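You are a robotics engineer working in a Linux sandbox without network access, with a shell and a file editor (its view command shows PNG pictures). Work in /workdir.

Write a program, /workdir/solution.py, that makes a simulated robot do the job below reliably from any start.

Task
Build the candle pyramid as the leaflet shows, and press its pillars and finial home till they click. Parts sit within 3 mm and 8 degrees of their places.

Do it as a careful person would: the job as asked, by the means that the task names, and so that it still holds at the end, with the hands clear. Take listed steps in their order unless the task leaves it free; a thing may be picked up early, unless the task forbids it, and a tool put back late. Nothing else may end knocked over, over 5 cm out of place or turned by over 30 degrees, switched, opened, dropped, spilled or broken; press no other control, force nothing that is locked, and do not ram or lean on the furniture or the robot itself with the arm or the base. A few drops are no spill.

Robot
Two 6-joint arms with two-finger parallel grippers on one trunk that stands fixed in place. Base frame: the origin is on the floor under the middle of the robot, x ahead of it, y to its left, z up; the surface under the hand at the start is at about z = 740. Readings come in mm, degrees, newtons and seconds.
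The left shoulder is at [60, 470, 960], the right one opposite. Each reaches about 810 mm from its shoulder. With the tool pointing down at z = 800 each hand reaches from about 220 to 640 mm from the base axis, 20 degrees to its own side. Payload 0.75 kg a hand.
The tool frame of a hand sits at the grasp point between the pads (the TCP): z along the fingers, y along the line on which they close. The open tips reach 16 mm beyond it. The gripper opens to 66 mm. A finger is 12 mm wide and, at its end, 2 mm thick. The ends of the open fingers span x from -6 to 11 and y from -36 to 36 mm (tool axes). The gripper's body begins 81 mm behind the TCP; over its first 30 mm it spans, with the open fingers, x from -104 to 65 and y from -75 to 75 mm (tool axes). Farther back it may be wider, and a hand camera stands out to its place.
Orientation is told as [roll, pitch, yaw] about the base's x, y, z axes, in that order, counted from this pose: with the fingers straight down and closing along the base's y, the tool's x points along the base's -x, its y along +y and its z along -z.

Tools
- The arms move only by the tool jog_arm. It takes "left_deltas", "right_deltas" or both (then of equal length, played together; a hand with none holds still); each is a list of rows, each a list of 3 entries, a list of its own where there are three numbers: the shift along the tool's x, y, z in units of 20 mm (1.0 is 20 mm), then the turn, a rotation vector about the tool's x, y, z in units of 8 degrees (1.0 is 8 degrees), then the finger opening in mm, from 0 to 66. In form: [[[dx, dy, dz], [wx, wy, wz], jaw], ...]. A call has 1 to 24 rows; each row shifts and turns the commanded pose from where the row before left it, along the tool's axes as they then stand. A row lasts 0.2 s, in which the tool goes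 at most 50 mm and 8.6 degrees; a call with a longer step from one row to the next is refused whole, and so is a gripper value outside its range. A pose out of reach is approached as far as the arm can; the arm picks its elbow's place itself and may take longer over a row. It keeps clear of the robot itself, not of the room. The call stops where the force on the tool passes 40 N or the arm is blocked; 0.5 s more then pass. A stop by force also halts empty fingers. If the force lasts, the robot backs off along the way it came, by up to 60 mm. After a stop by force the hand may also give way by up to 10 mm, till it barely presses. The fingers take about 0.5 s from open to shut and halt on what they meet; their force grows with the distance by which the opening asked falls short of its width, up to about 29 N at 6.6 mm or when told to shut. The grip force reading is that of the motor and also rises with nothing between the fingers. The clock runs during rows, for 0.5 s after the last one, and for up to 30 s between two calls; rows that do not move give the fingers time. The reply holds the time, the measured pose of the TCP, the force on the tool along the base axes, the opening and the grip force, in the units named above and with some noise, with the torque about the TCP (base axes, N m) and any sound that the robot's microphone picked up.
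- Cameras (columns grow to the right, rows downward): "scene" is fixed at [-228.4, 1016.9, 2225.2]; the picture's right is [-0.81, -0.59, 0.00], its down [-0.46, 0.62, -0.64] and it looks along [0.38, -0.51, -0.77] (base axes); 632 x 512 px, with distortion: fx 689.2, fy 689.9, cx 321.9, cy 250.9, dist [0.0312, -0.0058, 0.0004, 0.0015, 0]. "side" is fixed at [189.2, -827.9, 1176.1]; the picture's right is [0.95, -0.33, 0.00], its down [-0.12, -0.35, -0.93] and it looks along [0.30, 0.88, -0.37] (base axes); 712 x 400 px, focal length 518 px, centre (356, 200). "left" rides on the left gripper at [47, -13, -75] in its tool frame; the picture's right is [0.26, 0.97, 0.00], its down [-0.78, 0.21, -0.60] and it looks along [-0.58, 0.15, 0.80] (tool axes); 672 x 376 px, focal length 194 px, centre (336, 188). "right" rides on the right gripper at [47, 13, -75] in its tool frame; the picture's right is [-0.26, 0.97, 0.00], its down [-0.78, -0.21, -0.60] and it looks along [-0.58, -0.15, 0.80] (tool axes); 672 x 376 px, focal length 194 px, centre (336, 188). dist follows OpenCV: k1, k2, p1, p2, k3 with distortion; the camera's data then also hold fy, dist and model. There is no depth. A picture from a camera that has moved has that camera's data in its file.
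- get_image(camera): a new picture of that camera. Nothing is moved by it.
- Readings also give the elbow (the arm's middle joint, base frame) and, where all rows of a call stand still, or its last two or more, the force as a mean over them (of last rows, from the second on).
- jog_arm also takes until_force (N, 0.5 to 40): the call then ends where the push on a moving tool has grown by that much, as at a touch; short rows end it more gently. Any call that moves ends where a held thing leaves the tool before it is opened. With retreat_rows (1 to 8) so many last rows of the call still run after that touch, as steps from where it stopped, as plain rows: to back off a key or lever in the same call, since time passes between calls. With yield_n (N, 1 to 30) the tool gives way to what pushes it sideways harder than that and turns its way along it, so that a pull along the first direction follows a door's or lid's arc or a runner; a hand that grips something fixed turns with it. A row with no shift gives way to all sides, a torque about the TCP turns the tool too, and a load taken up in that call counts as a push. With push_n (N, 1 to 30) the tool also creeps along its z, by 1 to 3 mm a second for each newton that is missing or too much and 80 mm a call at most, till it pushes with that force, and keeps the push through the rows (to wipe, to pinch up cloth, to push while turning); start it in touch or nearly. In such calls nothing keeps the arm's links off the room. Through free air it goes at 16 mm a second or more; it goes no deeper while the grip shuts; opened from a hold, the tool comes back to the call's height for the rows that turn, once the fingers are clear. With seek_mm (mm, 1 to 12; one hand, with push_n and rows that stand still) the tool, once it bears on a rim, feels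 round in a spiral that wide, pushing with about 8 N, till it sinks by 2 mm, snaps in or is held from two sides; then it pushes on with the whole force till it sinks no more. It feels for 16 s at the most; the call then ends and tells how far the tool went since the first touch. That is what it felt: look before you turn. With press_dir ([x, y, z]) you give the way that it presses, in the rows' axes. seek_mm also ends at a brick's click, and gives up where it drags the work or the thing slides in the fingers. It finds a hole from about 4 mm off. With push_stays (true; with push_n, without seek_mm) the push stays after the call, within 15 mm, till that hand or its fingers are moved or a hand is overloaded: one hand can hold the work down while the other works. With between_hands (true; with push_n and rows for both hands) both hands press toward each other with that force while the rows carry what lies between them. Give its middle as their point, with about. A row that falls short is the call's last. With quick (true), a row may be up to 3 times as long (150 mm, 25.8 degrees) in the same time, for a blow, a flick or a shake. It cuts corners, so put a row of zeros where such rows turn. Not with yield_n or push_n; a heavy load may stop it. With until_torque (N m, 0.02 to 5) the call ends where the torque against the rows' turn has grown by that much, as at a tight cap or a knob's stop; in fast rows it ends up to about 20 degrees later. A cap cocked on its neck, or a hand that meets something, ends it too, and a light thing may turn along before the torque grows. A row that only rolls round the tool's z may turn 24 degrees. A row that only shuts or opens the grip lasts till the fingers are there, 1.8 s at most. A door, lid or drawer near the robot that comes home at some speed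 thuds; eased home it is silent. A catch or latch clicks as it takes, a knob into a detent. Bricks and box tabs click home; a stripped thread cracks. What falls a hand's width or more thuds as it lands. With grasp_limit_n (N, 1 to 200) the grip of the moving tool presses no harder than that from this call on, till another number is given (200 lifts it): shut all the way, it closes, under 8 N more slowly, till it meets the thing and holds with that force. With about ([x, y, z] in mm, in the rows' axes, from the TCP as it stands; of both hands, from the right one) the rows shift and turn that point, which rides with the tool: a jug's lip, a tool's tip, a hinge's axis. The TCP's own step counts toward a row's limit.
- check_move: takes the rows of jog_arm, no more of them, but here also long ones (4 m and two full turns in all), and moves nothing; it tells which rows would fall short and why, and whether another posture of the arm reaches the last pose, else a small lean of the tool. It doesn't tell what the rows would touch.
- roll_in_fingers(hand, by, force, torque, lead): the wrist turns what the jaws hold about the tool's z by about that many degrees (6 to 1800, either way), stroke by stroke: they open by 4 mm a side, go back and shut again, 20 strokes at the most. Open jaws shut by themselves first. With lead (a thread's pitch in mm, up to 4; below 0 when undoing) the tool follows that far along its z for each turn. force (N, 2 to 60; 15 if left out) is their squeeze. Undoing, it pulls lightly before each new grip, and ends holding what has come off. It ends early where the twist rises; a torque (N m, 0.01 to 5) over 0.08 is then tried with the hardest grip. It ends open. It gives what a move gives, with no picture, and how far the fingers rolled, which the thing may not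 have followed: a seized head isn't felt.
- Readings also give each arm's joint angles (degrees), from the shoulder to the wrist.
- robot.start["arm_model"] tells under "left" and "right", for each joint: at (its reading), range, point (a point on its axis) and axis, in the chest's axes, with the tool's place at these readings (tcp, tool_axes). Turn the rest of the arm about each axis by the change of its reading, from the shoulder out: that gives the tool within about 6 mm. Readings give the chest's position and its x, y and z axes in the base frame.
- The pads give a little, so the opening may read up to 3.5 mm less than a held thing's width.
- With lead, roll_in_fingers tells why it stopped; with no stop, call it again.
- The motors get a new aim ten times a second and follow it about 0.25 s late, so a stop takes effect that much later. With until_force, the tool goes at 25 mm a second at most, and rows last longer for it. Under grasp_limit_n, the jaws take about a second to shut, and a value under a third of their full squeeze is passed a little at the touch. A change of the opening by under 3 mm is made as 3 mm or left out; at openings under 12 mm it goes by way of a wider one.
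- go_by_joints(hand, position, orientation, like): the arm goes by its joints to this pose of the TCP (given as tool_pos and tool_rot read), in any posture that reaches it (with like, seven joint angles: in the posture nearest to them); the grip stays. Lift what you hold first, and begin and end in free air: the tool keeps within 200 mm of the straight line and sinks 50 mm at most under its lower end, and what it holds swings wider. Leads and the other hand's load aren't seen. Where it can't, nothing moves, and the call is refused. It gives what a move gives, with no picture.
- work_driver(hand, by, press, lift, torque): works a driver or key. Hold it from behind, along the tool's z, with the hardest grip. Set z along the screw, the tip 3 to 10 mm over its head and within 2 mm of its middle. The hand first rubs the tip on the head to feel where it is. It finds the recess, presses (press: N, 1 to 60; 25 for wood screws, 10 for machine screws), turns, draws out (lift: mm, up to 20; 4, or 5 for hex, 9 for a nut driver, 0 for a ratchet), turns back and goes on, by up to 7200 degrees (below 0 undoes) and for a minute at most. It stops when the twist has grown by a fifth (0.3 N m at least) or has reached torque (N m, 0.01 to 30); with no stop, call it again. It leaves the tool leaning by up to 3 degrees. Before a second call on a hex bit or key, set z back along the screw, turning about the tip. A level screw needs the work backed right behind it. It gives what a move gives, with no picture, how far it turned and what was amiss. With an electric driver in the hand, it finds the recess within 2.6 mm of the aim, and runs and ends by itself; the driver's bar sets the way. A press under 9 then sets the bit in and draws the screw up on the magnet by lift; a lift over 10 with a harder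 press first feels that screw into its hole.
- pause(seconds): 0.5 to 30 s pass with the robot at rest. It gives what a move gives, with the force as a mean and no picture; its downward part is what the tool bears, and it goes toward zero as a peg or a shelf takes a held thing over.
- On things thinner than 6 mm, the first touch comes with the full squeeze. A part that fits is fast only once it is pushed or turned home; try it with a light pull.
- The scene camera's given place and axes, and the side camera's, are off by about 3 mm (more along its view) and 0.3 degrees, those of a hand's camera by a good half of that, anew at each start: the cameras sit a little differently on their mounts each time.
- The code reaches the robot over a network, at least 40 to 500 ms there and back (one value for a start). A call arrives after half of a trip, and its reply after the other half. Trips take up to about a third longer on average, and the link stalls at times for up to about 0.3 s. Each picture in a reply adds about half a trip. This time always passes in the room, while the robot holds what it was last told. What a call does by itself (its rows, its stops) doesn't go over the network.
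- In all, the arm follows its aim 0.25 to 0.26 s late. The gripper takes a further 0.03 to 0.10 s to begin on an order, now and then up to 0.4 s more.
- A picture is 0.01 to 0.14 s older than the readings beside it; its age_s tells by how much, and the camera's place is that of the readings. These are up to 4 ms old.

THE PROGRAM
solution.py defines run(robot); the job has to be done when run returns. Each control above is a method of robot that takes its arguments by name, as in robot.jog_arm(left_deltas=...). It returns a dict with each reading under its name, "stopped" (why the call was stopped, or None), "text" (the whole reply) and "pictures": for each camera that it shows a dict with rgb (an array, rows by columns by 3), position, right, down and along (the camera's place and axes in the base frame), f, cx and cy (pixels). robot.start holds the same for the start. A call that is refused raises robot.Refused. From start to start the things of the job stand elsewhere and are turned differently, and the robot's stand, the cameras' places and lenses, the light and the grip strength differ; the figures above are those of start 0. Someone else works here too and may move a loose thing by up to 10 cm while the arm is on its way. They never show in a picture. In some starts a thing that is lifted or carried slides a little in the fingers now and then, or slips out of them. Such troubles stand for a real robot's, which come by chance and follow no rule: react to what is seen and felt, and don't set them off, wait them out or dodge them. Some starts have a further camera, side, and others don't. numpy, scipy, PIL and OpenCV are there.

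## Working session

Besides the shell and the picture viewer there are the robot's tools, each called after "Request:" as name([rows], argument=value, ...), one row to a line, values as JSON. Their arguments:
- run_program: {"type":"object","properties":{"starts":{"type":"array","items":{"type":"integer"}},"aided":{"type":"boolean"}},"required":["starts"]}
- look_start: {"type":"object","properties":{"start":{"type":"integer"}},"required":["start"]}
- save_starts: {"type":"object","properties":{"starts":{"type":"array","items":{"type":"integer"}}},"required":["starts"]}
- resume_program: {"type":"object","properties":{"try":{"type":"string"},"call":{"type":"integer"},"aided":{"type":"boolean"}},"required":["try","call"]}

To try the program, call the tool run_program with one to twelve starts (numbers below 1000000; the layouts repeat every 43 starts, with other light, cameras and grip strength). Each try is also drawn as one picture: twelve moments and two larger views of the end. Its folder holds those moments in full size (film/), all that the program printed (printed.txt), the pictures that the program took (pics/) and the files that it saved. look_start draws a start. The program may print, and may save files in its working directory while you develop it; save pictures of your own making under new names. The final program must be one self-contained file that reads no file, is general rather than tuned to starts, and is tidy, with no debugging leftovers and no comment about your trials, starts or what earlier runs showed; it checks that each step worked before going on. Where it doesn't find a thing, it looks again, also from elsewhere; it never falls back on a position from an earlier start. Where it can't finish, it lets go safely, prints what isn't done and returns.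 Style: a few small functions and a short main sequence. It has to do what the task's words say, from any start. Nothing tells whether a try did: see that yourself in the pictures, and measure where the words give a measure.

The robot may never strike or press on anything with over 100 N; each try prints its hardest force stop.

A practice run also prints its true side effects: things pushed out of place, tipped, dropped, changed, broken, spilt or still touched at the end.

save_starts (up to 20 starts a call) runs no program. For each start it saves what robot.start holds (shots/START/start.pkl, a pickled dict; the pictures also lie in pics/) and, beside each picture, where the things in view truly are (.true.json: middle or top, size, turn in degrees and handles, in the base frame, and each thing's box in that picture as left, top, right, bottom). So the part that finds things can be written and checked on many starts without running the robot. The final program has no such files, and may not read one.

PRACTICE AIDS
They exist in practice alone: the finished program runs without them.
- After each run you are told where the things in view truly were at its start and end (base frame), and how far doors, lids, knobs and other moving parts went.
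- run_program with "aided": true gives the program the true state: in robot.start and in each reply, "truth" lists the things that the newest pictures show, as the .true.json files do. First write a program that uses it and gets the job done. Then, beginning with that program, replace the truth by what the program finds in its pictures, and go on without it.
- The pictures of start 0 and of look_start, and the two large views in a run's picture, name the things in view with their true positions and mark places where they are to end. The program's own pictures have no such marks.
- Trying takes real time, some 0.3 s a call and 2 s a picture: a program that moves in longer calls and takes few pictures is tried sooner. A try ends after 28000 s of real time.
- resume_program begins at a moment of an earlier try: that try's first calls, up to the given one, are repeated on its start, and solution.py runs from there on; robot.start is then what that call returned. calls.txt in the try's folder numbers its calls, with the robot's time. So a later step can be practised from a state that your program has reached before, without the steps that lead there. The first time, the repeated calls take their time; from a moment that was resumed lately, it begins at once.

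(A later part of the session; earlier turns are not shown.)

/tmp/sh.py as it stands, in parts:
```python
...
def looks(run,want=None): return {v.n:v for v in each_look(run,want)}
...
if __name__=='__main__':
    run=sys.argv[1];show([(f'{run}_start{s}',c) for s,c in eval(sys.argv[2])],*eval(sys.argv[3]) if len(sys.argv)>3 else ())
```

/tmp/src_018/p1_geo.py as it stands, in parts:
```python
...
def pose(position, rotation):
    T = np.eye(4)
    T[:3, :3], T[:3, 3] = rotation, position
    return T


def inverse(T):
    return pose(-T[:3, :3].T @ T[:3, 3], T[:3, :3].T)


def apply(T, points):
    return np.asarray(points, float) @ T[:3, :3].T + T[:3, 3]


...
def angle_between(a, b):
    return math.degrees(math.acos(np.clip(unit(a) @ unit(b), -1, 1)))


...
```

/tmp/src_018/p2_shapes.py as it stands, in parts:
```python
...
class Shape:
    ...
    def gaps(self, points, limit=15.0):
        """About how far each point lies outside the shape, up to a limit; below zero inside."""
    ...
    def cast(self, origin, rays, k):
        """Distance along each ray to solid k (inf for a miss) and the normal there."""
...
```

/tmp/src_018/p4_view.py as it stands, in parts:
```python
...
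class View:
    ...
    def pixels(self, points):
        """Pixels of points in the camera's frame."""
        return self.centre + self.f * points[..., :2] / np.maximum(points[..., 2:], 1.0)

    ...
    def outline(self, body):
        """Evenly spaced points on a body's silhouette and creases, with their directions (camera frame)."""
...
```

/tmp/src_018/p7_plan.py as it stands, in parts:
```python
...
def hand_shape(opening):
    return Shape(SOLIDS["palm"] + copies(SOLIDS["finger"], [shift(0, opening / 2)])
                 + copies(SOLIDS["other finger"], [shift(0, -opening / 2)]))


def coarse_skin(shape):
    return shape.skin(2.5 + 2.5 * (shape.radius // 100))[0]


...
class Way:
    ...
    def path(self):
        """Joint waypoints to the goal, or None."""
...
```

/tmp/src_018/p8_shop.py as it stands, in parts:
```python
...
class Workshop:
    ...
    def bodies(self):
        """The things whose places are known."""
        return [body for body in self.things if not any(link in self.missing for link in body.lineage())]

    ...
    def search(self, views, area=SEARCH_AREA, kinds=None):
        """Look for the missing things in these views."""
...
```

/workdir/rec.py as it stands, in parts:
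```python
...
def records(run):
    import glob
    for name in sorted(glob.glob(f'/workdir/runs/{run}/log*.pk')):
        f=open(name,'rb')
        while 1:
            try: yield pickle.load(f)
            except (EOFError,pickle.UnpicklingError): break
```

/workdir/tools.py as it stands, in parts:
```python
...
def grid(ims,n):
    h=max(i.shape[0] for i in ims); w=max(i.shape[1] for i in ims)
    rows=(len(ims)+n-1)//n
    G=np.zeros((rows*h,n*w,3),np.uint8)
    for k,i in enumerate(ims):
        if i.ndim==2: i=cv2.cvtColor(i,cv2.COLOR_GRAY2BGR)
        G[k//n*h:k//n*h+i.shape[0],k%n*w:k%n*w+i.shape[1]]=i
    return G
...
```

View /workdir/v/a.png

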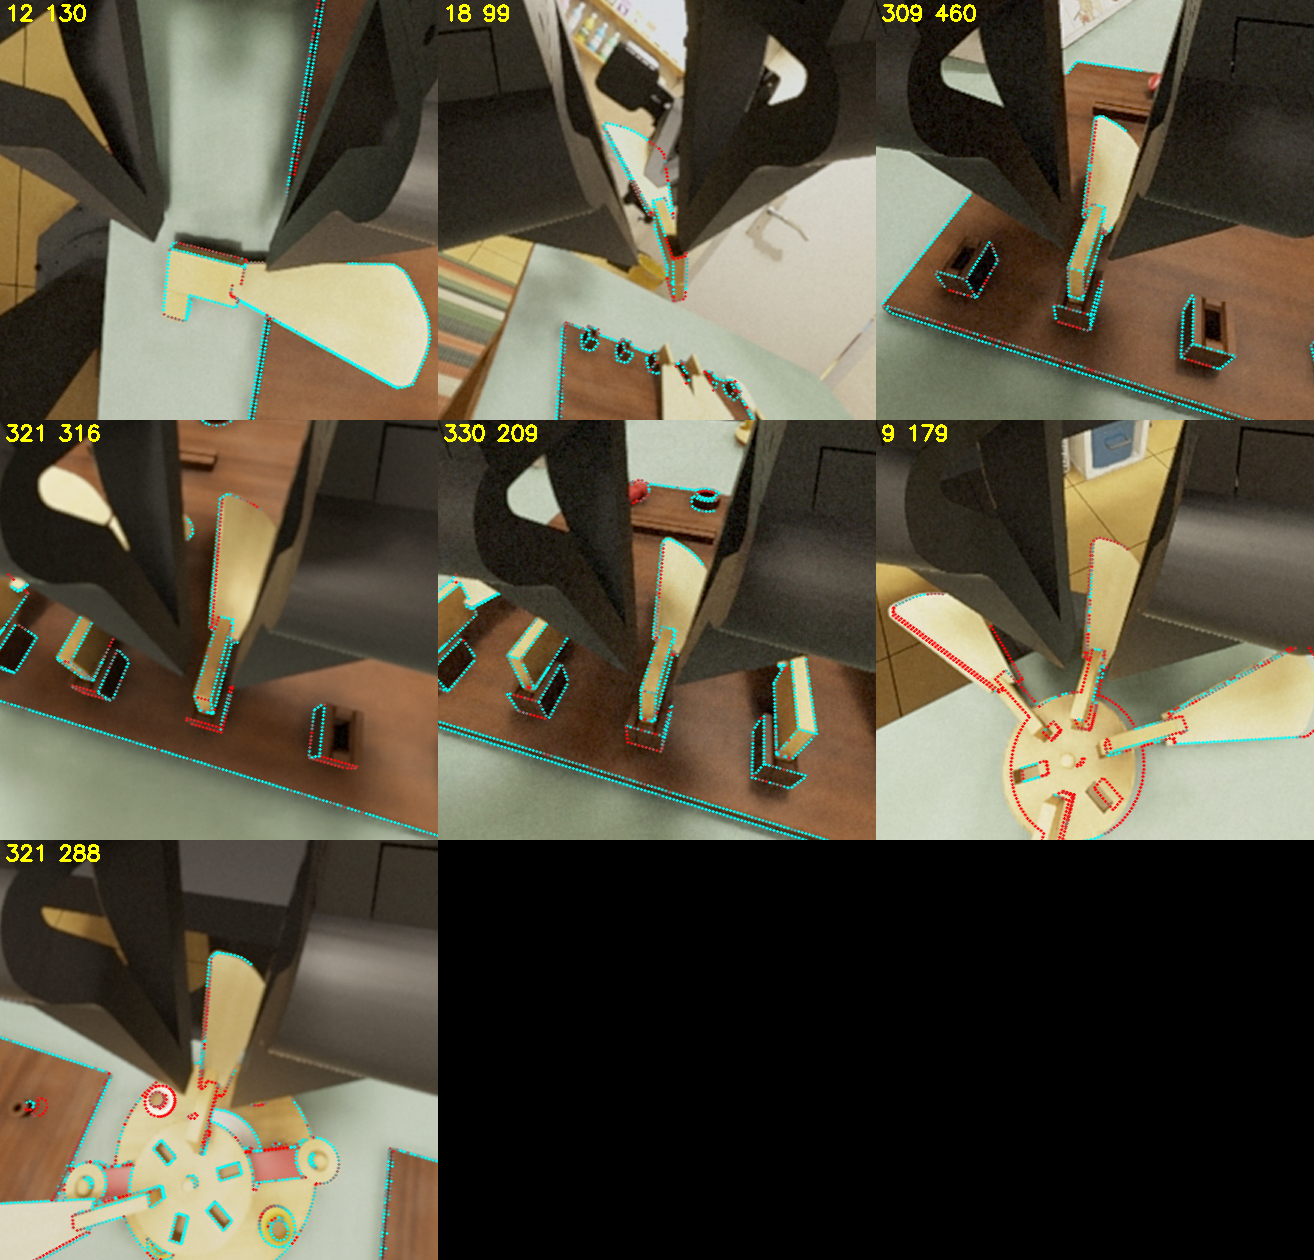

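```bash
cd /workdir; export OMP_NUM_THREADS=1 OPENBLAS_NUM_THREADS=1; cat > /tmp/h2.py <<'E'
import sys,glob,re,collections,numpy as np
H=collections.defaultdict(list)
for f in glob.glob('/workdir/runs/01[5-8]_start*/out.txt'):
    for l in open(f):
        m=re.search(r'(held|left) \((?:np.int64\()?(\d+)\)?, (?:np.float\d+\()?([\d.]+)',l)
        if m and int(m[2])>=18: H[m[1]].append(float(m[3]))
        m=re.search(r'near (\w+) \((?:np.int64\()?(\d+)\)?, (?:np.float\d+\()?([\d.]+)',l)
        if m and int(m[2])>=18: H['near '+m[1]].append(float(m[3]))
        if ' doubted' in l:
            for k,c,s in re.findall(r"'([\w ]+)', (\d+), ([\d.]+)",l): H['doubt '+k].append(float(s))
bins=np.r_[np.arange(0,.31,.03),.36,.42,.5,1]
print(' '*18,bins.round(2))
for k in sorted(H): print(k.ljust(18),' '.join('%4d'%x for x in np.histogram(H[k],bins)[0]))
E
python3 /tmp/h2.py; W=170 /tmp/lg 018 18 90 110 "twin\|STEP\|  at \|moved"; W=170 /tmp/lg 018 35 120 133 "twin\|STEP\|  at \|moved"
```

```text
                   [0.   0.03 0.06 0.09 0.12 0.15 0.18 0.21 0.24 0.27 0.3  0.36 0.42 0.5
 1.  ]
doubt base            5    6    6    5    3    1    3    3    5    0    0    0    0    0
doubt candle         18   42   26   11   10    6   11   24   24    8    1    0    0    0
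doubt finial          3   13    9    6    6   16   16   12   10    1    0    0    0    0
doubt fir             1    2    2    2    1    1    1    0    0    0    0    0    0    0
doubt hub             3    5    0    8    7    7    7   10    6    0    0    0    0    0
doubt left board      8    8   13    9    9    8    4    3    3    0    0    0    0    0
doubt pillar          5    6    4    4   10    9    5    5    4    4    0    0    0    0
doubt right board     2   13    1    2    6    4    3    1    0    0    0    0    0    0
doubt snowman         2    0    0    2    1    2    2    1    2    1    0    0    0    0
doubt spindle         1    2    1    8    8    4   11   16    9    3    0    0    0    0
doubt toadstool       0    0    1    4    4    2    2    2    0    1    0    0    0    0
doubt turntable       5    6    6    2    1    3    1    4    4    0    0    0    0    0
doubt vane          132  112   80   72   61   69   52   35   36    5    0    0    0    0
doubt yoke            3    1    3    8    2    7    9    5    1    1    0    0    0    0
held                  0    5    2    3    0    2    5    0    0   24  128  271  671 1316
left                  4   10    4    7    2    2    0    0    0    1    7   19   58  390
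near base             1    0    0    0    0    0    0    0    0    1    1    2    5   50
near candle           0    0    0    0    0    0    0    0    0    0    5    7   15   77
near finial           1    0    1    0    1    5    4    7    1    0    4   19   35   56
near fir              0    0    0    0    0    0    0    0    0    0    0    0    2   28
near hub              1    0    0    0    0    0    0    0    0    1    0    1    1   83
near pillar           0    0    0    0    0    0    0    0    0    0    3    5   23  153
near snowman          0    0    0    0    0    0    0    0    0    0    0    0    0   28
near spindle          0    0    0    0    0    0    0    0    0    0    0    2    3   37
near toadstool        0    0    0    0    0    0    0    0    0    0    0    0    4   26
near turntable        0    1    0    1    0    0    0    0    0    0    1    0    0   51
near vane             6   10    6    6    4    6    7    1    3    3   20   30  104  379
near yoke             0    0    0    0    0    0    0    0    0    0    0    0    0   44
90 width 1.0 1.6
92 held (179, 0.65) [1.11 0.08 0.19 -0.33 1.14 0.22] 1.0 None
92 onward right 2.98 (5, array([6., 0., 12.]), array([0.17, 0. , -0.98]), 25.0)
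92 meeting 2.06 [316. 167. 945.] (array([-14., 11., 123., -68., 86., -137.]), array([-0.43, -0.84, -0.32])) (array([76., 40., 64., -46., 35., 0.]), array([0.58, 0.58, -0.
95 held (180, 0.62) [0.09 0.02 0.04 -0.1 -0.24 -0.03] 1.0 None
97 near vane (155, 0.46) [28.74 24.75 -17.09 1.15 -0.33 -0.91]
99 near vane (162, 0.43) [14.53 14.43 -5.06 0.83 -0.22 0.08]
102 close [5.23 -5.74 4.24 0.46 0.38 0.53]
103 width 0.0 5
103 TROUBLE vane 3 the grip missed
106 onward right 3.11 (5, array([6., 0., 12.]), array([0.17, 0. , -0.98]), 25.0)
106 meeting 2.2 [318. 224. 948.] (array([-9., 0., 125., -56., 82., -139.]), array([-0.34, -0.77, -0.54])) (array([78., 52., 51., -71., 33., 22.]), array([0.66, 0.66, -0.3
109 moved? vane 187.0 0.39 -> 0.64 YES [2.48 0.02 -2.44 -0.26 4.46 -0.08]
109 held (187, 0.63) [0.51 -0.03 -0.02 -0.36 4.8 -0.14] 1.0 None
120 held (258, 0.47) [-0.88 0.11 2.18 0.76 -1.85 0.6] 18.0 None
120 onward right 0.72 (1.6, array([66. , -4.65, 7.21]), array([-0.74, 0.52, 0.42]), 14.046706159496747)
120 meeting 0.52 [352. 29. 920.] (array([-47., 32., 71., -29., 70., -74.]), array([-0.26, -0.42, -0.87])) (array([81., 38., 69., -55., 85., 19.]), array([0.79, -0.21, -0.
122 held (253, 0.48) [-0.15 0.16 0.38 -0.3 -0.09 0.19] 18.0 None
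125 near vane (112, 0.49) [30.51 -6.82 -11.79 3.68 3.27 -0.6]
127 near vane (127, 0.32) [22.73 -7.8 -9.23 0.3 -0.4 -1.74]
127 moved? vane 115.0 0.32 -> 0.61 YES [-2.5 -0.11 -1.74 -0.18 1. -0.71]
128 astray [-2.1 0.22 0.13 -0.07 -0.14 0.04]
129 astray [-1.62 -0.13 0.1 -0.07 -0.01 0.03]
130 close [2.12 -7.34 8.8 0.31 1.03 0.84]
131 width 0.0 1.6
132 >> None heard: thud
```

```bash
cd /workdir; export OMP_NUM_THREADS=1 OPENBLAS_NUM_THREADS=1; cat > /tmp/tx.py <<'E'
import sys;sys.path.insert(0,'/workdir')
from rec import records
run,a,b=sys.argv[1],int(sys.argv[2]),int(sys.argv[3]);side=sys.argv[4]
for r in records(run):
    if a<=r.get('n',-1)<=b and r['name']=='jog_arm':
        R=r['reply'];k=list(r['args'])[0]
        print(r['n'],k,len(r['args'][k]),[round(x,1) for x in R[side+'_tool_pos']],R[side+'_contact_force'],R[side+'_joint angles'],R['left_elbow'],R['right_elbow'],'| other',R[('left' if side=='right' else 'right')+'_contact_force'],[l for l in R['text'].split('\n') if not l.startswith(('left_','right_','chest','t:','stops'))])
    if r.get('n',0)>b: break
E
python3 /tmp/tx.py 018_start18 96 104 right | cut -c1-330; python3 /tmp/tx.py 018_start35 123 132 right | cut -c1-330; grep -h "close \[" runs/01[78]_start*/out.txt | sed 's/.*close//' | tr -d '[]' | awk '{d=sqrt($1*$1+$2*$2+$3*$3); h[int(d)]++} END{for(k in h) print k,h[k]}' | sort -n | tr '\n' ';'; grep -n "def dev_follow" -A8 lib.py
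```

```text
96 right_deltas 23 [274.3, 137.3, 967.8] [0.4, 1.4, 1.8] [78.4, 34.1, 0.0, 72.9, -49.2, 35.5, 5.4] [176.1, 441.1, 1242.0] [104.1, -256.9, 1175.1] | other [0.4, -0.3, 0.5] ["right joints allow a turn about the tool's z of: [170.0, -180.0]"]
98 right_deltas 3 [289.2, 148.9, 955.1] [-1.1, -5.1, 1.0] [77.2, 38.0, 0.0, 68.6, -49.1, 35.2, 5.2] [176.0, 439.9, 1242.2] [110.9, -244.0, 1160.3] | other [-0.2, 0.4, 0.7] ["right joints allow a turn about the tool's z of: [170.0, -180.0]"]
100 right_deltas 3 [294.3, 163.6, 950.5] [-4.8, -10.5, 3.7] [76.8, 41.3, 0.0, 63.7, -46.9, 35.0, 2.4] [177.0, 444.1, 1240.9] [114.8, -233.9, 1146.0] | other [2.8, 4.8, -1.9] ["right joints allow a turn about the tool's z of: [170.0, -170.0]"]
101 right_deltas 2 [294.3, 164.3, 950.8] [-5.6, -9.7, 2.7] [76.8, 41.4, 0.0, 63.5, -46.9, 35.0, 2.2] [177.0, 444.1, 1240.9] [115.1, -233.0, 1146.0] | other [2.8, 5.9, -1.3] ["right joints allow a turn about the tool's z of: [170.0, -170.0]"]
102 right_deltas 2 [294.4, 165.1, 950.8] [-5.1, -8.5, 3.5] [76.9, 41.6, 0.0, 63.3, -47.1, 35.1, 2.3] [177.0, 444.1, 1240.9] [115.0, -232.9, 1144.9] | other [4.2, 3.8, -0.9] ["right joints allow a turn about the tool's z of: [170.0, -170.0]"]
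103 right_deltas 2 [299.7, 163.6, 948.4] [-2.7, -4.8, 1.8] [76.4, 41.9, 0.0, 63.2, -47.6, 34.9, 2.9] [177.0, 441.8, 1240.9] [116.9, -232.0, 1144.1] | other [1.3, 1.8, 0.0] ["right joints allow a turn about the tool's z of: [170.0, -170.0]"]
104 right_deltas 2 [295.0, 163.9, 945.9] [-1.8, 0.0, -0.8] [76.8, 41.9, 0.0, 63.3, -46.9, 35.3, 2.3] [177.0, 441.8, 1240.9] [116.1, -231.9, 1142.9] | other [0.7, 0.9, 0.7] ["right joints allow a turn about the tool's z of: [170.0, -170.0]"]
123 right_deltas 24 [272.2, 14.9, 1037.6] [-0.2, -0.1, 2.6] [84.2, 37.2, 0.0, 55.2, -54.9, 95.8, 7.8] [203.0, 315.0, 1181.9] [83.1, -241.9, 1162.9] | other [-2.0, 2.3, 0.0] ["right joints allow a turn about the tool's z of: [160.0, -180.0]"]
124 right_deltas 2 [271.6, 8.3, 970.7] [0.2, 0.1, 1.4] [84.0, 38.1, 0.0, 65.9, -53.5, 89.1, 17.4] [203.0, 315.0, 1181.0] [84.0, -238.8, 1158.9] | other [-2.7, 2.7, -0.5] ["right joints allow a turn about the tool's z of: [150.0, -190.0]"]
126 right_deltas 3 [278.4, 9.6, 968.5] [-2.9, 8.5, 0.9] [82.4, 36.1, 0.0, 67.6, -50.3, 84.8, 17.5] [205.0, 316.1, 1180.9] [90.0, -246.8, 1167.0] | other [0.3, 1.6, -1.6] ["right joints allow a turn about the tool's z of: [150.0, -190.0]"]
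128 right_deltas 3 [286.6, 12.1, 963.4] [-6.5, -5.0, 2.7] [81.3, 36.6, 0.0, 67.2, -49.8, 83.2, 16.5] [208.0, 318.8, 1181.1] [94.2, -246.1, 1165.0] | other [2.7, 3.1, -3.2] ["right joints allow a turn about the tool's z of: [150.0, -190.0]"]
129 right_deltas 3 [290.6, 10.5, 960.0] [-7.7, 0.8, 4.8] [80.9, 37.0, 0.0, 67.2, -49.7, 83.0, 16.5] [208.8, 320.0, 1180.8] [95.9, -244.8, 1163.8] | other [4.6, 2.1, -4.3] ["right joints allow a turn about the tool's z of: [150.0, -190.0]"]
130 right_deltas 3 [293.6, 8.4, 961.1] [-7.7, 8.8, 1.6] [80.5, 36.7, 0.0, 67.4, -49.6, 82.9, 16.4] [208.8, 320.0, 1180.8] [98.1, -246.0, 1165.0] | other [4.0, 1.3, -1.6] ["right joints allow a turn about the tool's z of: [150.0, -190.0]"]
131 right_deltas 2 [299.9, 5.2, 963.6] [-5.9, 7.4, 2.7] [79.7, 36.3, 0.0, 67.5, -49.7, 82.8, 16.4] [209.9, 320.1, 1181.0] [100.1, -248.1, 1166.1] | other [3.1, 1.0, -2.3] ["right joints allow a turn about the tool's z of: [150.0, -190.0]"]
132 left_deltas 2 [330.1, -11.6, 963.7] [0.8, 1.8, -0.5] [76.1, 36.3, 0.0, 67.7, -49.9, 82.8, 16.4] [203.0, 314.1, 1181.1] [113.9, -250.8, 1166.1] | other [-2.2, 2.2, 0.2] ["left joints allow a turn about the tool's z of: [250.0, -100.0]", 'heard: thud']
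0 94;1 150;2 21;3 8;4 1;5 2;6 1;8 1;11 1;32:def dev_follow(arm,error,heading,free):
33-    R=DEV['R']
34-    if R:
35-        R.note(what='go',side=arm.side,error=error,q=arm.q.copy(),aim=arm.aim.copy(),heading=heading,trim=arm.trim.copy(),free=free,held=arm.held and arm.held.kind)
36-        if free and (arm.astray or abs(error).max()>1.5): R.pr('  astray',error)
37-def dev_step(shop,name):
38-    R=DEV['R'];log('STEP',name)
39-    if R:
40-        for a in shop.arms:a.robot=None
```

```bash
cd /workdir; export OMP_NUM_THREADS=1 OPENBLAS_NUM_THREADS=1; grep -n "palm\|finger" src/p3_parts.txt src/p2_shapes.py | cut -c1-260; cat > /tmp/sh2.py <<'E'
from sh import *
def draw2(v,k,box,label):
    want=[i for i,b in enumerate(v.bodies) if b.kind in('palm','vane') or 'finger' in b.kind]
    im=cv2.resize((255*(np.clip(v.rgb,0,255)/255)**.55).astype(np.uint8)[box[0]:box[1],box[2]:box[3],::-1],None,fx=k,fy=k,interpolation=cv2.INTER_CUBIC).copy()
    for i in want:
        p=v.outline(v.bodies[i])[0]
        if not len(p): continue
        uv=v.pixels(p);ok=v.cast(uv,v.bodies)[0]>p[:,2]-.5
        for u in uv[ok]: cv2.circle(im,tuple(int(x) for x in (u+.5-[box[2],box[0]])*k),1,(0,0,255) if v.bodies[i].kind=='palm' else (0,255,0) if 'finger' in v.bodies[i].kind else (255,255,0),-1)
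    cv2.putText(im,label,(5,20),0,.7,(0,255,255),2);return im
run=sys.argv[1];items=eval(sys.argv[2]);k,box,n=eval(sys.argv[3])
cv2.imwrite('/workdir/v/a.png',grid([draw2(looks(f'{run}_start{s}',{c})[c],k,box,f'{s} {c}') for s,c in items],n))
E
cd /tmp; python3 sh2.py 018 "[(18,95),(18,97),(18,99),(35,122),(35,125),(35,127)]" "(1.3,(0,330,170,502),3)"
```

```text
src/p3_parts.txt:52:    "palm": block(BLACK, -32, 32, -79, 79, -115, -77) + block(BLACK, 20, 69, -40, 40, -115, -68)
src/p3_parts.txt:55:    "finger": stack(BLACK, (-37, -19.4~, 19.2~, 4.7~, 27~), (-10, -9.4~, 14.5~, 2~, 15.5~), (15.6~, -0.3~, 9.2~, -0.6~, 1.3~))
```

View /workdir/v/a.png

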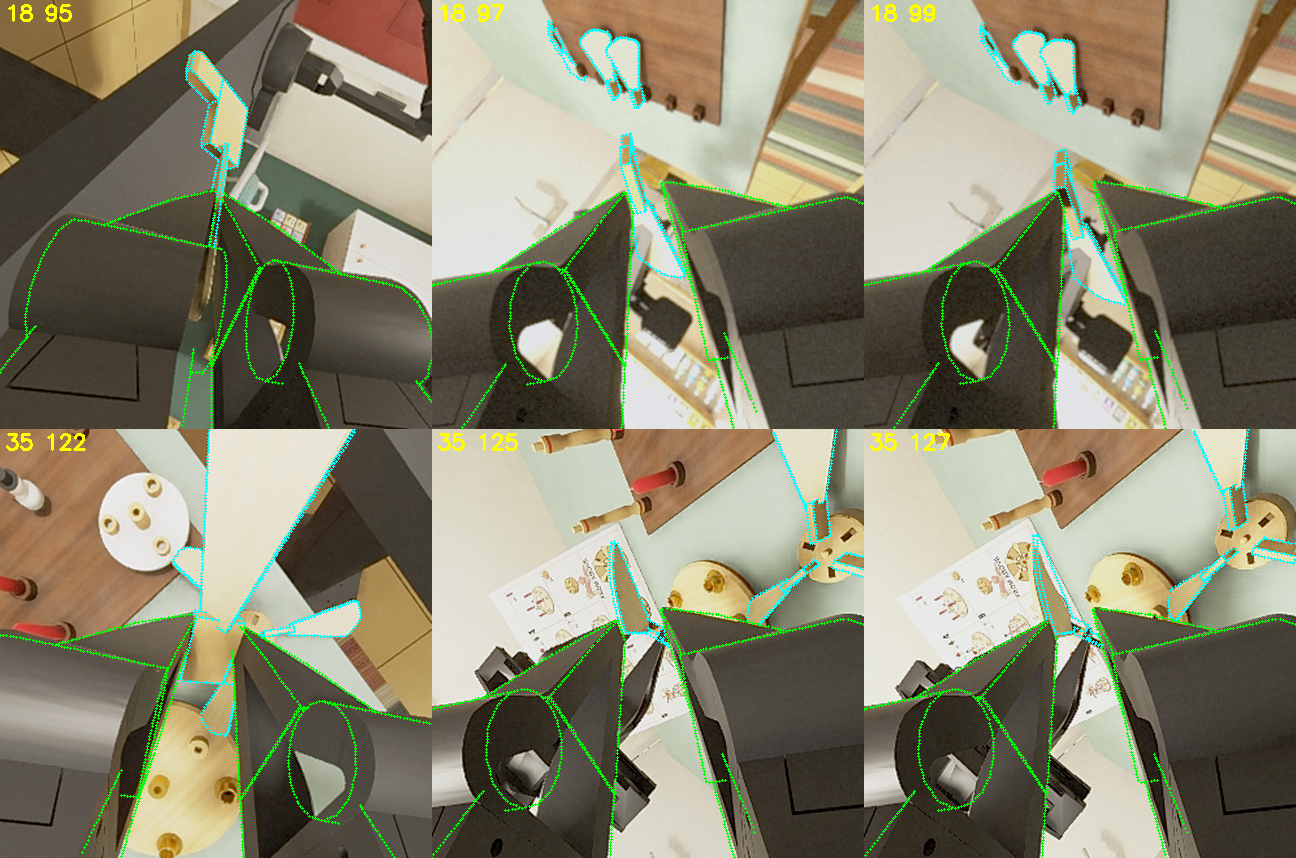

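```bash
cd /workdir; export OMP_NUM_THREADS=1 OPENBLAS_NUM_THREADS=1; sed -n 44,58p src/p3_parts.txt | cut -c1-220; grep -n "def dev_look" -A10 lib.py | cut -c1-250; cat > /tmp/h3.py <<'E'
import sys;sys.path.insert(0,'/workdir')
from vt import *
from rec import records
import glob
def rp(R,s): return pose(R[s+'_tool_pos'],Rotation.from_euler('xyz',R[s+'_tool_rot'],degrees=True).as_matrix()*[-1,1,-1])
for run in sys.argv[1:]:
  last=None
  for r in records(run):
    if r['name']!='jog_arm' or 'reply' not in r: continue
    R=r['reply'];k=list(r['args'])[0];s=k[:-7];o='left' if s=='right' else 'right'
    A,B=rp(R,s),rp(R,o)
    if np.linalg.norm(A[:3,3]-B[:3,3])<110 and r['args'][k][-1][2]==0 and last and last[s+'_width']>8:
        A,B=rp(last,s),rp(last,o)
        pts=apply(inverse(A)@B,coarse_skin(hand_shape(round(last[o+'_width']))));g=hand_shape(round(last[s+'_width'])).gaps(pts,40);j=g.argmin()
        print(run,r['n'],s,'w',R[s+'_width'],R[o+'_width'],'gap %.1f'%g[j],'at taker',pts[j].round(),'giver',apply(inverse(B)@A,pts[j]).round(),'F',last[s+'_contact_force'],last[o+'_contact_force'],'ang',round(angle_between(A[:3,2],B[:3,2])),'giver tcp',apply(inverse(A),B[:3,3]).round(),'z',(A[:3,:3].T@B[:3,2]).round(2))
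    last=R
E
python3 /tmp/h3.py 018_start{3,9,14,18,35,12,309,318,321,305,330,326} 2>&1 | sed 's/  */ /g;s/018_start//' | cut -c1-230
```

```text
    + copies(socket(BOARD, 0, 11.3~, 12.1~, 8.1~), [shift(*at) for at in CANDLE_STANDS])
    + copies(socket(BOARD, 0, 12.9~, 8.9~, 4.5), [shift(*at) for at in PILLAR_STANDS])
    + copies(socket(BOARD, 0, 7.2~, 9.1~, 4.6~), [shift(*at) for at in FIGURE_STANDS])
    + rod(BOARD, 0, 23~, 8.1~, SPINDLE_STAND) + socket(BOARD, 0, 15~, 9.3~, 4.5, (-125.7~, 69.5~)),
    "left board": block(BOARD, -207.9~, 86.7~, -90.2~, 168.5~, -8, 0) + socket(BOARD, 0, 9.4~, 12.5~, 8.1~, FINIAL_STAND)
    + copies(block(BOARD, -9~, 9~, -6.8~, 6.8~, -15.5, -0.4~), VANE_STANDS),
    "leaflet": copies(block(WHITE, 0, 2, -210~, 210~, 0, 297~), [turn("y", 29~)]),
    "pyramid": rod(WOOD, 0, 140, 85) + rod(WOOD, 155, 205, 110),
    "palm": block(BLACK, -32, 32, -79, 79, -115, -77) + block(BLACK, 20, 69, -40, 40, -115, -68)
    + stack(BLACK, (-138, -80, -66, -29, 29), (-118, -116, -30, -29, 29), (-92, -105, -96, -29, 29))
    + block(BLACK, -70, 0, -29, 29, -140, -105) + block(BLACK, -42, 42, -48, 48, -245, -111),
    "finger": stack(BLACK, (-37, -19.4~, 19.2~, 4.7~, 27~), (-10, -9.4~, 14.5~, 2~, 15.5~), (15.6~, -0.3~, 9.2~, -0.6~, 1.3~))
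    + stack(BLACK, (-75, -23, 24, 8, 24), (-56, -25, 21, 6.3, 24), (-37, -19.6, 19, 5, 24))
    + copies(rod(BLACK, 4, 24.8~, 9~), [shift(19.1~, 0, -48.6~) @ turn("x", -90)]),
}
24:def dev_look(shop,arm,view,doubted):
25-    R=DEV['R']
26-    if R:
27-        R.note(what='look',side=arm.side,T=view.T.copy(),gain=arm.gain,bodies=[(b.kind,b.T.copy(),view.scores.get(b),b is arm.held) for b in shop.bodies+arm.fingers],q=arm.q.copy(),tool=arm.tool.T.copy())
28-        d=[(b.kind,int(view.scores[b][0]),round(float(view.scores[b][1]),2)) for b in doubted if 'finger' not in b.kind]
29-        if d: R.pr('   doubted',*d)
30-np.set_printoptions(precision=2,suppress=True,linewidth=200,legacy='1.25')
31-import pickle
32-def dev_follow(arm,error,heading,free):
33-    R=DEV['R']
34-    if R:
3 176 right w 1.2 27.8 gap 11.3 at taker [-13. -26. 10.] giver [-10. 30. -12.] F [1.6, -0.5, -2.3] [0.0, -4.5, -0.5] ang 88 giver tcp [-40. -16. 29.] z [-0.06 1. 0.03]
3 190 left w 9.0 1.2 gap 38.7 at taker [-43. -60. 8.] giver [-19. 28. -37.] F [1.6, -0.4, -1.6] [-2.4, -1.2, 0.9] ang 105 giver tcp [ 2. -72. 26.] z [ 0.96 0.13 -0.25]
3 205 right w 3.9 8.7 gap 8.5 at taker [ 1. 14. 23.] giver [-1. -7. 14.] F [1.9, 3.4, -0.7] [2.4, -0.5, -1.6] ang 125 giver tcp [ 8. 27. 29.] z [-0.01 -0.82 -0.57]
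3 244 left w 1.2 17.7 gap 3.9 at taker [ 60. 44. -77.] giver [-96. -29. -92.] F [4.7, -2.9, 0.4] [-0.7, -2.4, -0.5] ang 68 giver tcp [43. -9. 48.] z [-0.66 -0.64 0.38]
3 258 right w 3.9 1.2 gap 40.0 at taker [-262. -106. 160.] giver [ -42. -48. -245.] F [3.3, 10.0, -0.6] [2.1, 0.2, -1.0] ang 121 giver tcp [-73. -23. 14.] z [ 0.66 0.56 -0.51]
9 60 right w 4.0 1.1 gap 40.0 at taker [-128. -168. 209.] giver [ -42. -48. -245.] F [0.1, 6.4, -1.6] [1.3, -0.1, -1.5] ang 127 giver tcp [-72. -5. 23.] z [ 0.07 0.79 -0.61]
9 97 left w 4.0 1.1 gap 40.0 at taker [-107. -181. 210.] giver [ -42. -48. -245.] F [0.7, -0.5, 1.6] [-2.6, -1.5, 1.0] ang 129 giver tcp [-67. -26. 14.] z [ 0.01 0.77 -0.64]
9 277 right w 1.1 27.9 gap 20.5 at taker [-22. -32. 15.] giver [ 17. -35. -22.] F [-1.9, -7.5, -0.2] [2.9, -1.0, -1.0] ang 85 giver tcp [-56. -15. 39.] z [-0.11 0.99 0.09]
9 291 left w 4.0 1.1 gap 39.3 at taker [-43. -55. 11.] giver [-14. -21. -22.] F [-0.3, -1.1, -1.2] [1.3, 2.0, -1.6] ang 129 giver tcp [-55. -24. 15.] z [ 0.01 0.78 -0.62]
18 103 right w 0.0 1.0 gap 38.1 at taker [-36. -11. 27.] giver [ 7. 2. 16.] F [-5.1, -8.5, 3.5] [4.2, 3.8, -0.9] ang 122 giver tcp [-52. -14. 34.] z [ 0.67 0.52 -0.52]
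18 117 right w 3.9 1.0 gap 37.2 at taker [-42. -2. 10.] giver [10. 3. 14.] F [1.6, 8.2, -2.1] [2.0, -0.5, -0.8] ang 124 giver tcp [-57. -3. 18.] z [ 0.6 0.57 -0.56]
18 203 right w 1.0 27.8 gap 10.1 at taker [-17. -35. -8.] giver [-16. 37. -27.] F [3.6, 4.0, 0.4] [-0.1, 1.1, -0.8] ang 78 giver tcp [-48. -16. 23.] z [-0.06 0.98 0.2 ]
35 131 right w 0.0 17.8 gap 22.9 at taker [-39. -55. -23.] giver [ 69. 23. -70.] F [-7.7, 8.8, 1.6] [4.0, 1.3, -1.6] ang 61 giver tcp [-40. -21. 72.] z [0.5 0.72 0.48]
35 166 right w 3.8 8.9 gap 6.0 at taker [13. 11. 22.] giver [ 11. -10. 8.] F [-4.3, -4.1, 0.1] [0.6, 0.8, 1.0] ang 103 giver tcp [25. 17. 32.] z [ 0. -0.97 -0.23]
35 204 right w 1.2 17.5 gap 8.0 at taker [-28. -87. -69.] giver [ 66. 40. -95.] F [0.8, 4.6, -0.5] [1.5, -1.3, -1.5] ang 70 giver tcp [-41. -12. 27.] z [0.31 0.89 0.34]
35 217 left w 3.8 1.0 gap 36.4 at taker [-42. -4. 7.] giver [-1. -3. 14.] F [4.3, -0.7, -3.2] [0.3, -0.4, 1.8] ang 130 giver tcp [-46. -11. 18.] z [ 0.29 0.71 -0.64]
35 287 right w 3.8 1.0 gap 37.4 at taker [-43. 2. 8.] giver [10. 3. 14.] F [0.5, 5.4, -0.2] [2.4, -1.4, -1.5] ang 128 giver tcp [-54. -5. 18.] z [ 0.15 0.77 -0.62]
12 152 right w 0.9 18.0 gap 5.6 at taker [-26. -43. -40.] giver [ 66. 18. -68.] F [0.4, 1.1, 0.7] [2.9, -3.3, -0.2] ang 64 giver tcp [-29. -3. 49.] z [0.47 0.77 0.44]
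12 165 left w 3.8 0.9 gap 40.0 at taker [-195. -196. 125.] giver [ -42. -48. -245.] F [2.1, 0.3, 0.5] [-0.7, -2.7, 0.8] ang 122 giver tcp [-59. -12. 17.] z [ 0.66 0.53 -0.52]
12 216 right w 9.0 0.9 gap 38.4 at taker [-42. -58. 12.] giver [ 26. -23. -42.] F [-3.5, -5.2, 0.3] [3.6, -1.9, -2.0] ang 103 giver tcp [ 9. -73. 24.] z [ 0.95 0.23 -0.22]
12 231 left w 3.8 8.7 gap 7.7 at taker [15. -6. 23.] giver [10. -7. 14.] F [-0.9, 5.2, -0.5] [2.3, 0.5, 0.8] ang 126 giver tcp [21. -0. 40.] z [ 0.03 -0.81 -0.59]
309 436 right w 3.9 1.0 gap 34.8 at taker [-35. -44. 22.] giver [-19. -14. -37.] F [1.2, 5.6, -1.6] [1.7, -0.5, -1.1] ang 123 giver tcp [-58. -7. 17.] z [-0.18 0.81 -0.55]
318 450 right w 3.8 1.0 gap 40.0 at taker [-108. -166. 214.] giver [ -42. -48. -245.] F [-0.5, -6.0, 0.2] [1.6, -1.7, -1.4] ang 126 giver tcp [-73. -3. 24.] z [ 0.02 0.81 -0.59]
305 363 right w 1.1 17.9 gap 15.3 at taker [-40. -55. -51.] giver [ 69. 8. -70.] F [0.9, 1.3, 0.4] [0.9, 0.2, 1.1] ang 60 giver tcp [-49. -12. 38.] z [0.49 0.71 0.5 ]
305 378 left w 3.9 1.1 gap 40.0 at taker [-192. -192. 165.] giver [ -42. -48. -245.] F [-4.0, 3.7, 0.2] [-0.4, -0.9, 2.0] ang 129 giver tcp [-67. -14. 34.] z [ 0.6 0.5 -0.63]
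305 423 right w 1.1 18.1 gap 21.5 at taker [-123. -15. -79.] giver [ 32. 79. -77.] F [-1.9, -2.4, 0.8] [2.3, -3.1, -0.9] ang 71 giver tcp [-68. -6. 22.] z [0.7 0.63 0.33]
330 362 right w 1.1 17.8 gap 22.6 at taker [-92. -49. -69.] giver [ 69. 40. -90.] F [-1.5, -3.4, 0.8] [2.3, -3.3, -0.7] ang 68 giver tcp [-53. -12. 39.] z [0.67 0.63 0.38]
330 402 left w 1.1 17.8 gap 10.3 at taker [-31. -49. -41.] giver [ 69. 13. -70.] F [-1.6, 6.5, -1.5] [1.2, 1.9, -1.3] ang 51 giver tcp [-38. -24. 56.] z [0.54 0.56 0.63]
326 383 right w 8.8 1.1 gap 40.0 at taker [-218. -73. 124.] giver [ -42. -48. -245.] F [3.9, 2.2, -1.0] [-0.9, 0.5, 1.2] ang 101 giver tcp [ 17. -75. 29.] z [ 0.97 0.17 -0.2 ]
326 398 left w 5.3 8.8 gap -0.0 at taker [-0. 10. 13.] giver [ 7. -4. 14.] F [-0.9, 3.0, 0.7] [-2.0, -1.0, -0.7] ang 121 giver tcp [ 2. 18. 27.] z [ 0.07 -0.85 -0.51]
```

```bash
cd /workdir; W=150 /tmp/lg 018 318 366 384 "twin\|STEP\|  at \|PASS 234 inf" | head -24; echo; W=150 /tmp/lg 018 318 450 458 "twin\|STEP\|  at \|PASS 234 inf\|moved" | head; echo;  W=150 /tmp/lg 018 35 290 324 "twin\|STEP\|PASS 234 inf\|moved" | head -40
```

```text
369 left (152, 0.57) True
369 SITS vane [-0.25 0.01 0.34 1.95]
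369 PASS 234 inf None
369 PLAN vane None inf
369 rotor 60 3.0889923141816578
372 near vane (98, 0.36) [12.71 -3.11 -33.14 -0.05 0.09 -0.22]
372 moved? vane 95.0 0.36 -> 0.42 [0.08 -0.11 0.37 -2.91 1. 0.19]
374 doubted ('vane', 107, 0.24)
374 near vane (107, 0.24) [4.85 -0.15 -12.42 0.34 -0.35 0.18]
374 moved? base 1306.0 0.41 -> 0.41 [0. 0.04 -0.01 -0. 0. -0.]
374 moved? vane 103.0 0.24 -> 0.31 [-1.19 1.74 1.17 0.76 2.14 -1.38]
374 TROUBLE vane 5 it isn't where it was
378 moved? vane 86.0 0.4 -> 0.41 [-0.08 -0.2 0.31 -1.79 0.46 -0.11]
378 PASS 234 inf None
378 PLAN vane None inf
378 rotor 60 5.56755089316828
380 near vane (99, 0.33) [7.22 -0.8 -34.95 -0.4 -0. -0.06]
380 moved? base 1122.0 0.42 -> 0.42 [0.06 -0.01 0. -0. -0. -0.01]
380 moved? vane 105.0 0.33 -> 0.39 [0.95 -0.48 -0.62 -3.68 -0.61 0.47]
382 doubted ('vane', 121, 0.25)
382 near vane (121, 0.25) [2.43 -0.83 -15.82 0. 0.21 -0.18]
382 moved? base 1267.0 0.4 -> 0.4 [-0.04 0.01 -0. -0. -0. -0.05]
382 moved? vane 119.0 0.25 -> 0.37 YES [0.56 -0.24 -0.54 -3.53 0.06 0.45]
383 close [0.39 0.77 0.4 -0.01 0.03 -0.11]

450 width 3.8 5
453 given (211, 0.67)
454 held (66, 0.49) [0.23 -0.36 0.53 0.18 0.19 0.24] 3.8 None
454 carry 1 [42. 29. 108. 3. 42. 42.]
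455 TROUBLE vane 6 no free way
456 carry 1 [42. 29. 108. 3. 42. 42.]
458 held (65, 0.45) [0.38 0.08 0.2 -0.16 0.22 0.09] 3.8 None

290 given (210, 0.72)
291 held (57, 0.53) [0.63 -0.31 0.76 0.53 0.42 0.11] 3.8 None
291 carry 0 [62. 50. 67. -1. 63. 159.]
295 doubted ('vane', 169, 0.05)
295 moved? vane 63.0 0.37 -> 0.43 [2.1 0.13 0.53 -0.45 2.96 0.18]
295 held (58, 0.36) [0.16 0.04 0.28 -0.07 0.22 0.02] 3.8 (193, 0.41)
295 moved? hub 1014.0 0.41 -> 0.41 [-0.11 0.22 -0.21 -0.15 0.2 -0.13]
296 at [0. 0. 8.] [3.14 3.23 11.67 0.54 -0.58 0.09] [-4.2 -6.5 12.]
297 doubted ('vane', 156, 0.04)
297 moved? vane 56.0 0.4 -> 0.44 [0.74 -0.1 -1.47 1.26 -1.79 0.91]
297 held (57, 0.39) [-0.02 -0.04 0.1 0.25 0.02 -0.1] 3.8 (173, 0.46)
298 at [0. 0. 4.] [4.48 5.01 15.23 0.93 -0.57 -0.] [-1.2 -3.6 19.3]
299 doubted ('vane', 149, 0.07)
299 moved? vane 59.0 0.41 -> 0.39 [0.97 -0.07 -1.6 0.87 0.84 0.47]
299 held (55, 0.40) [-0.15 0.03 -0.18 0.26 -0.32 -0.19] 3.8 (168, 0.45)
300 at [0. 0. 3.6] [4.86 6.17 15.35 1.39 -0.71 -0.29] [0.4 -1.7 20.9]
301 at [0. 0. 3.2] [5.62 6.73 15.66 1.45 -1.02 -0.09] [0.2 -1.1 21.6]
302 at [0. 0. 3.2] [5.73 6.59 14.96 1.55 -1.03 -0.09] [0.7 -1.1 20.8]
303 at [0. 0. 3.2] [5.62 6.51 14.45 1.56 -0.94 -0.19] [-0.2 -1.5 19.2]
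304 at [0. -0. -4.] [5.34 6.2 18.15 1.65 -0.95 -0.29] [-0.8 -5.2 23.4]
304 BLOCKED vane (0, 0) 14.2
305 doubted ('vane', 143, 0.04)
305 moved? vane 75.0 0.34 -> 0.24 [4.45 0.37 -4.48 0.79 7.43 3.22]
305 held (56, 0.34) [0.29 -0.53 -0.49 0.55 0.38 0.13] 4.1 (166, 0.46)
305 FELT vane [-6.83 4.88 14.03] [-5.69 4.1 15.43] [-5.69 4.1 15.43] [0.31 -0.12 -0.94]
306 at [0. 0. 8.] [3.22 4.23 4.79 0.72 -0.48 -0.27] [-0.7 -3.2 9.9]
307 doubted ('vane', 148, 0.06)
307 moved? vane 64.0 0.28 -> 0.3 [1.33 -0.06 -3.27 1.51 4.12 2.08]
307 held (58, 0.27) [-0.07 -0.21 -0.28 0.24 0.05 0.12] 3.8 (177, 0.48)
307 moved? hub 924.0 0.43 -> 0.5 YES [0.1 -0. 0.03 -0.14 0.09 -60.26]
307 across 5.3 (84, array([224., 123., 917.]))
309 doubted ('vane', 123, 0.23)
309 moved? vane 82.0 0.32 -> 0.45 YES [0.32 0.56 -4.21 0.33 5.79 -0.65]
309 ACROSS vane (82, 0.44) [-0.9 0.4 5.09] [-3.48 10.56 -0.42]
309 TROUBLE vane 6 its place has moved
310 carry 49 [9. 34. 99. 0. 46. 10.]
313 held (61, 0.56) [-0.75 0.62 0.23 0.11 0.45 -0.5] 3.8 None
318 doubted ('vane', 130, 0.06) ('spindle', 96, 0.24)
318 moved? vane 87.0 0.06 -> 0.41 YES [-4.09 15.83 -11.69 41.15 -19.57 2.56]
318 left (87, 0.41) True
```

```bash
cd /workdir; export OMP_NUM_THREADS=1 OPENBLAS_NUM_THREADS=1; grep -n "SITS\|TROUBLE\|hub.*YES\|carry [0-5] " runs/018_start35/out.txt | sed 's/^[0-9]*://;s/  */ /g' | cut -c1-110 | tail -22; python3 /tmp/sh.py 018 "[(35,244),(35,295),(35,307),(318,374)]" "(1.2,(0,376,60,612),2)"
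```

```text
[33 50 168] carry 0 [-60. 47. 76. 1. 56. 4.]
[48 72 249] carry 1 [-60. 45. 75. -3. 53. 32.]
[63 89 314] SITS vane [-0.02 -0.2 0.65 1.51]
[71 101 356] carry 2 [-59. 45. 77. 9. 58. -94.]
[84 118 426] SITS vane [-0.39 -0.07 -0.31 1.72]
[94 132 490] carry 3 [-59. 47. 73. -4. 69. 152.]
[111 157 599] SITS vane [-0.24 0.58 0.55 1.86]
[138 209 783] TROUBLE vane 4 it slipped out of the fingers
[170 261 981] carry 2 [ 62. 54. 57. 6. 59. -29.]
[174 272 1021] moved? hub 732.0 0.27 -> 0.53 YES [ 0.36 0.39 0.02 0.12 -0.36 -3.8 ]
[184 287 1084] SITS vane [-0.33 0.01 0.32 1.86]
[221 344 1292] carry 1 [-60. 43. 80. 9. 45. -30.]
[244 382 1437] moved? hub 1081.0 0.16 -> 0.37 YES [ 0.14 2.68 -0.05 -0.41 -0.47 59.46]
[244 382 1437] SITS vane [-0.53 0.17 -1.38 2.76]
[250 394 1470] TROUBLE vane 6 stopped in row 2 (left hand): the force on the tool passed its limit at 46 N (th
[261 407 1518] TROUBLE vane 6 the hands can't meet
[291 455 1714] carry 0 [ 62. 50. 67. -1. 63. 159.]
[307 489 1908] moved? hub 924.0 0.43 -> 0.5 YES [ 0.1 -0. 0.03 -0.14 0.09 -60.26]
[309 496 1949] TROUBLE vane 6 its place has moved
[322 519 2046] TROUBLE vane 6 out of reach
```

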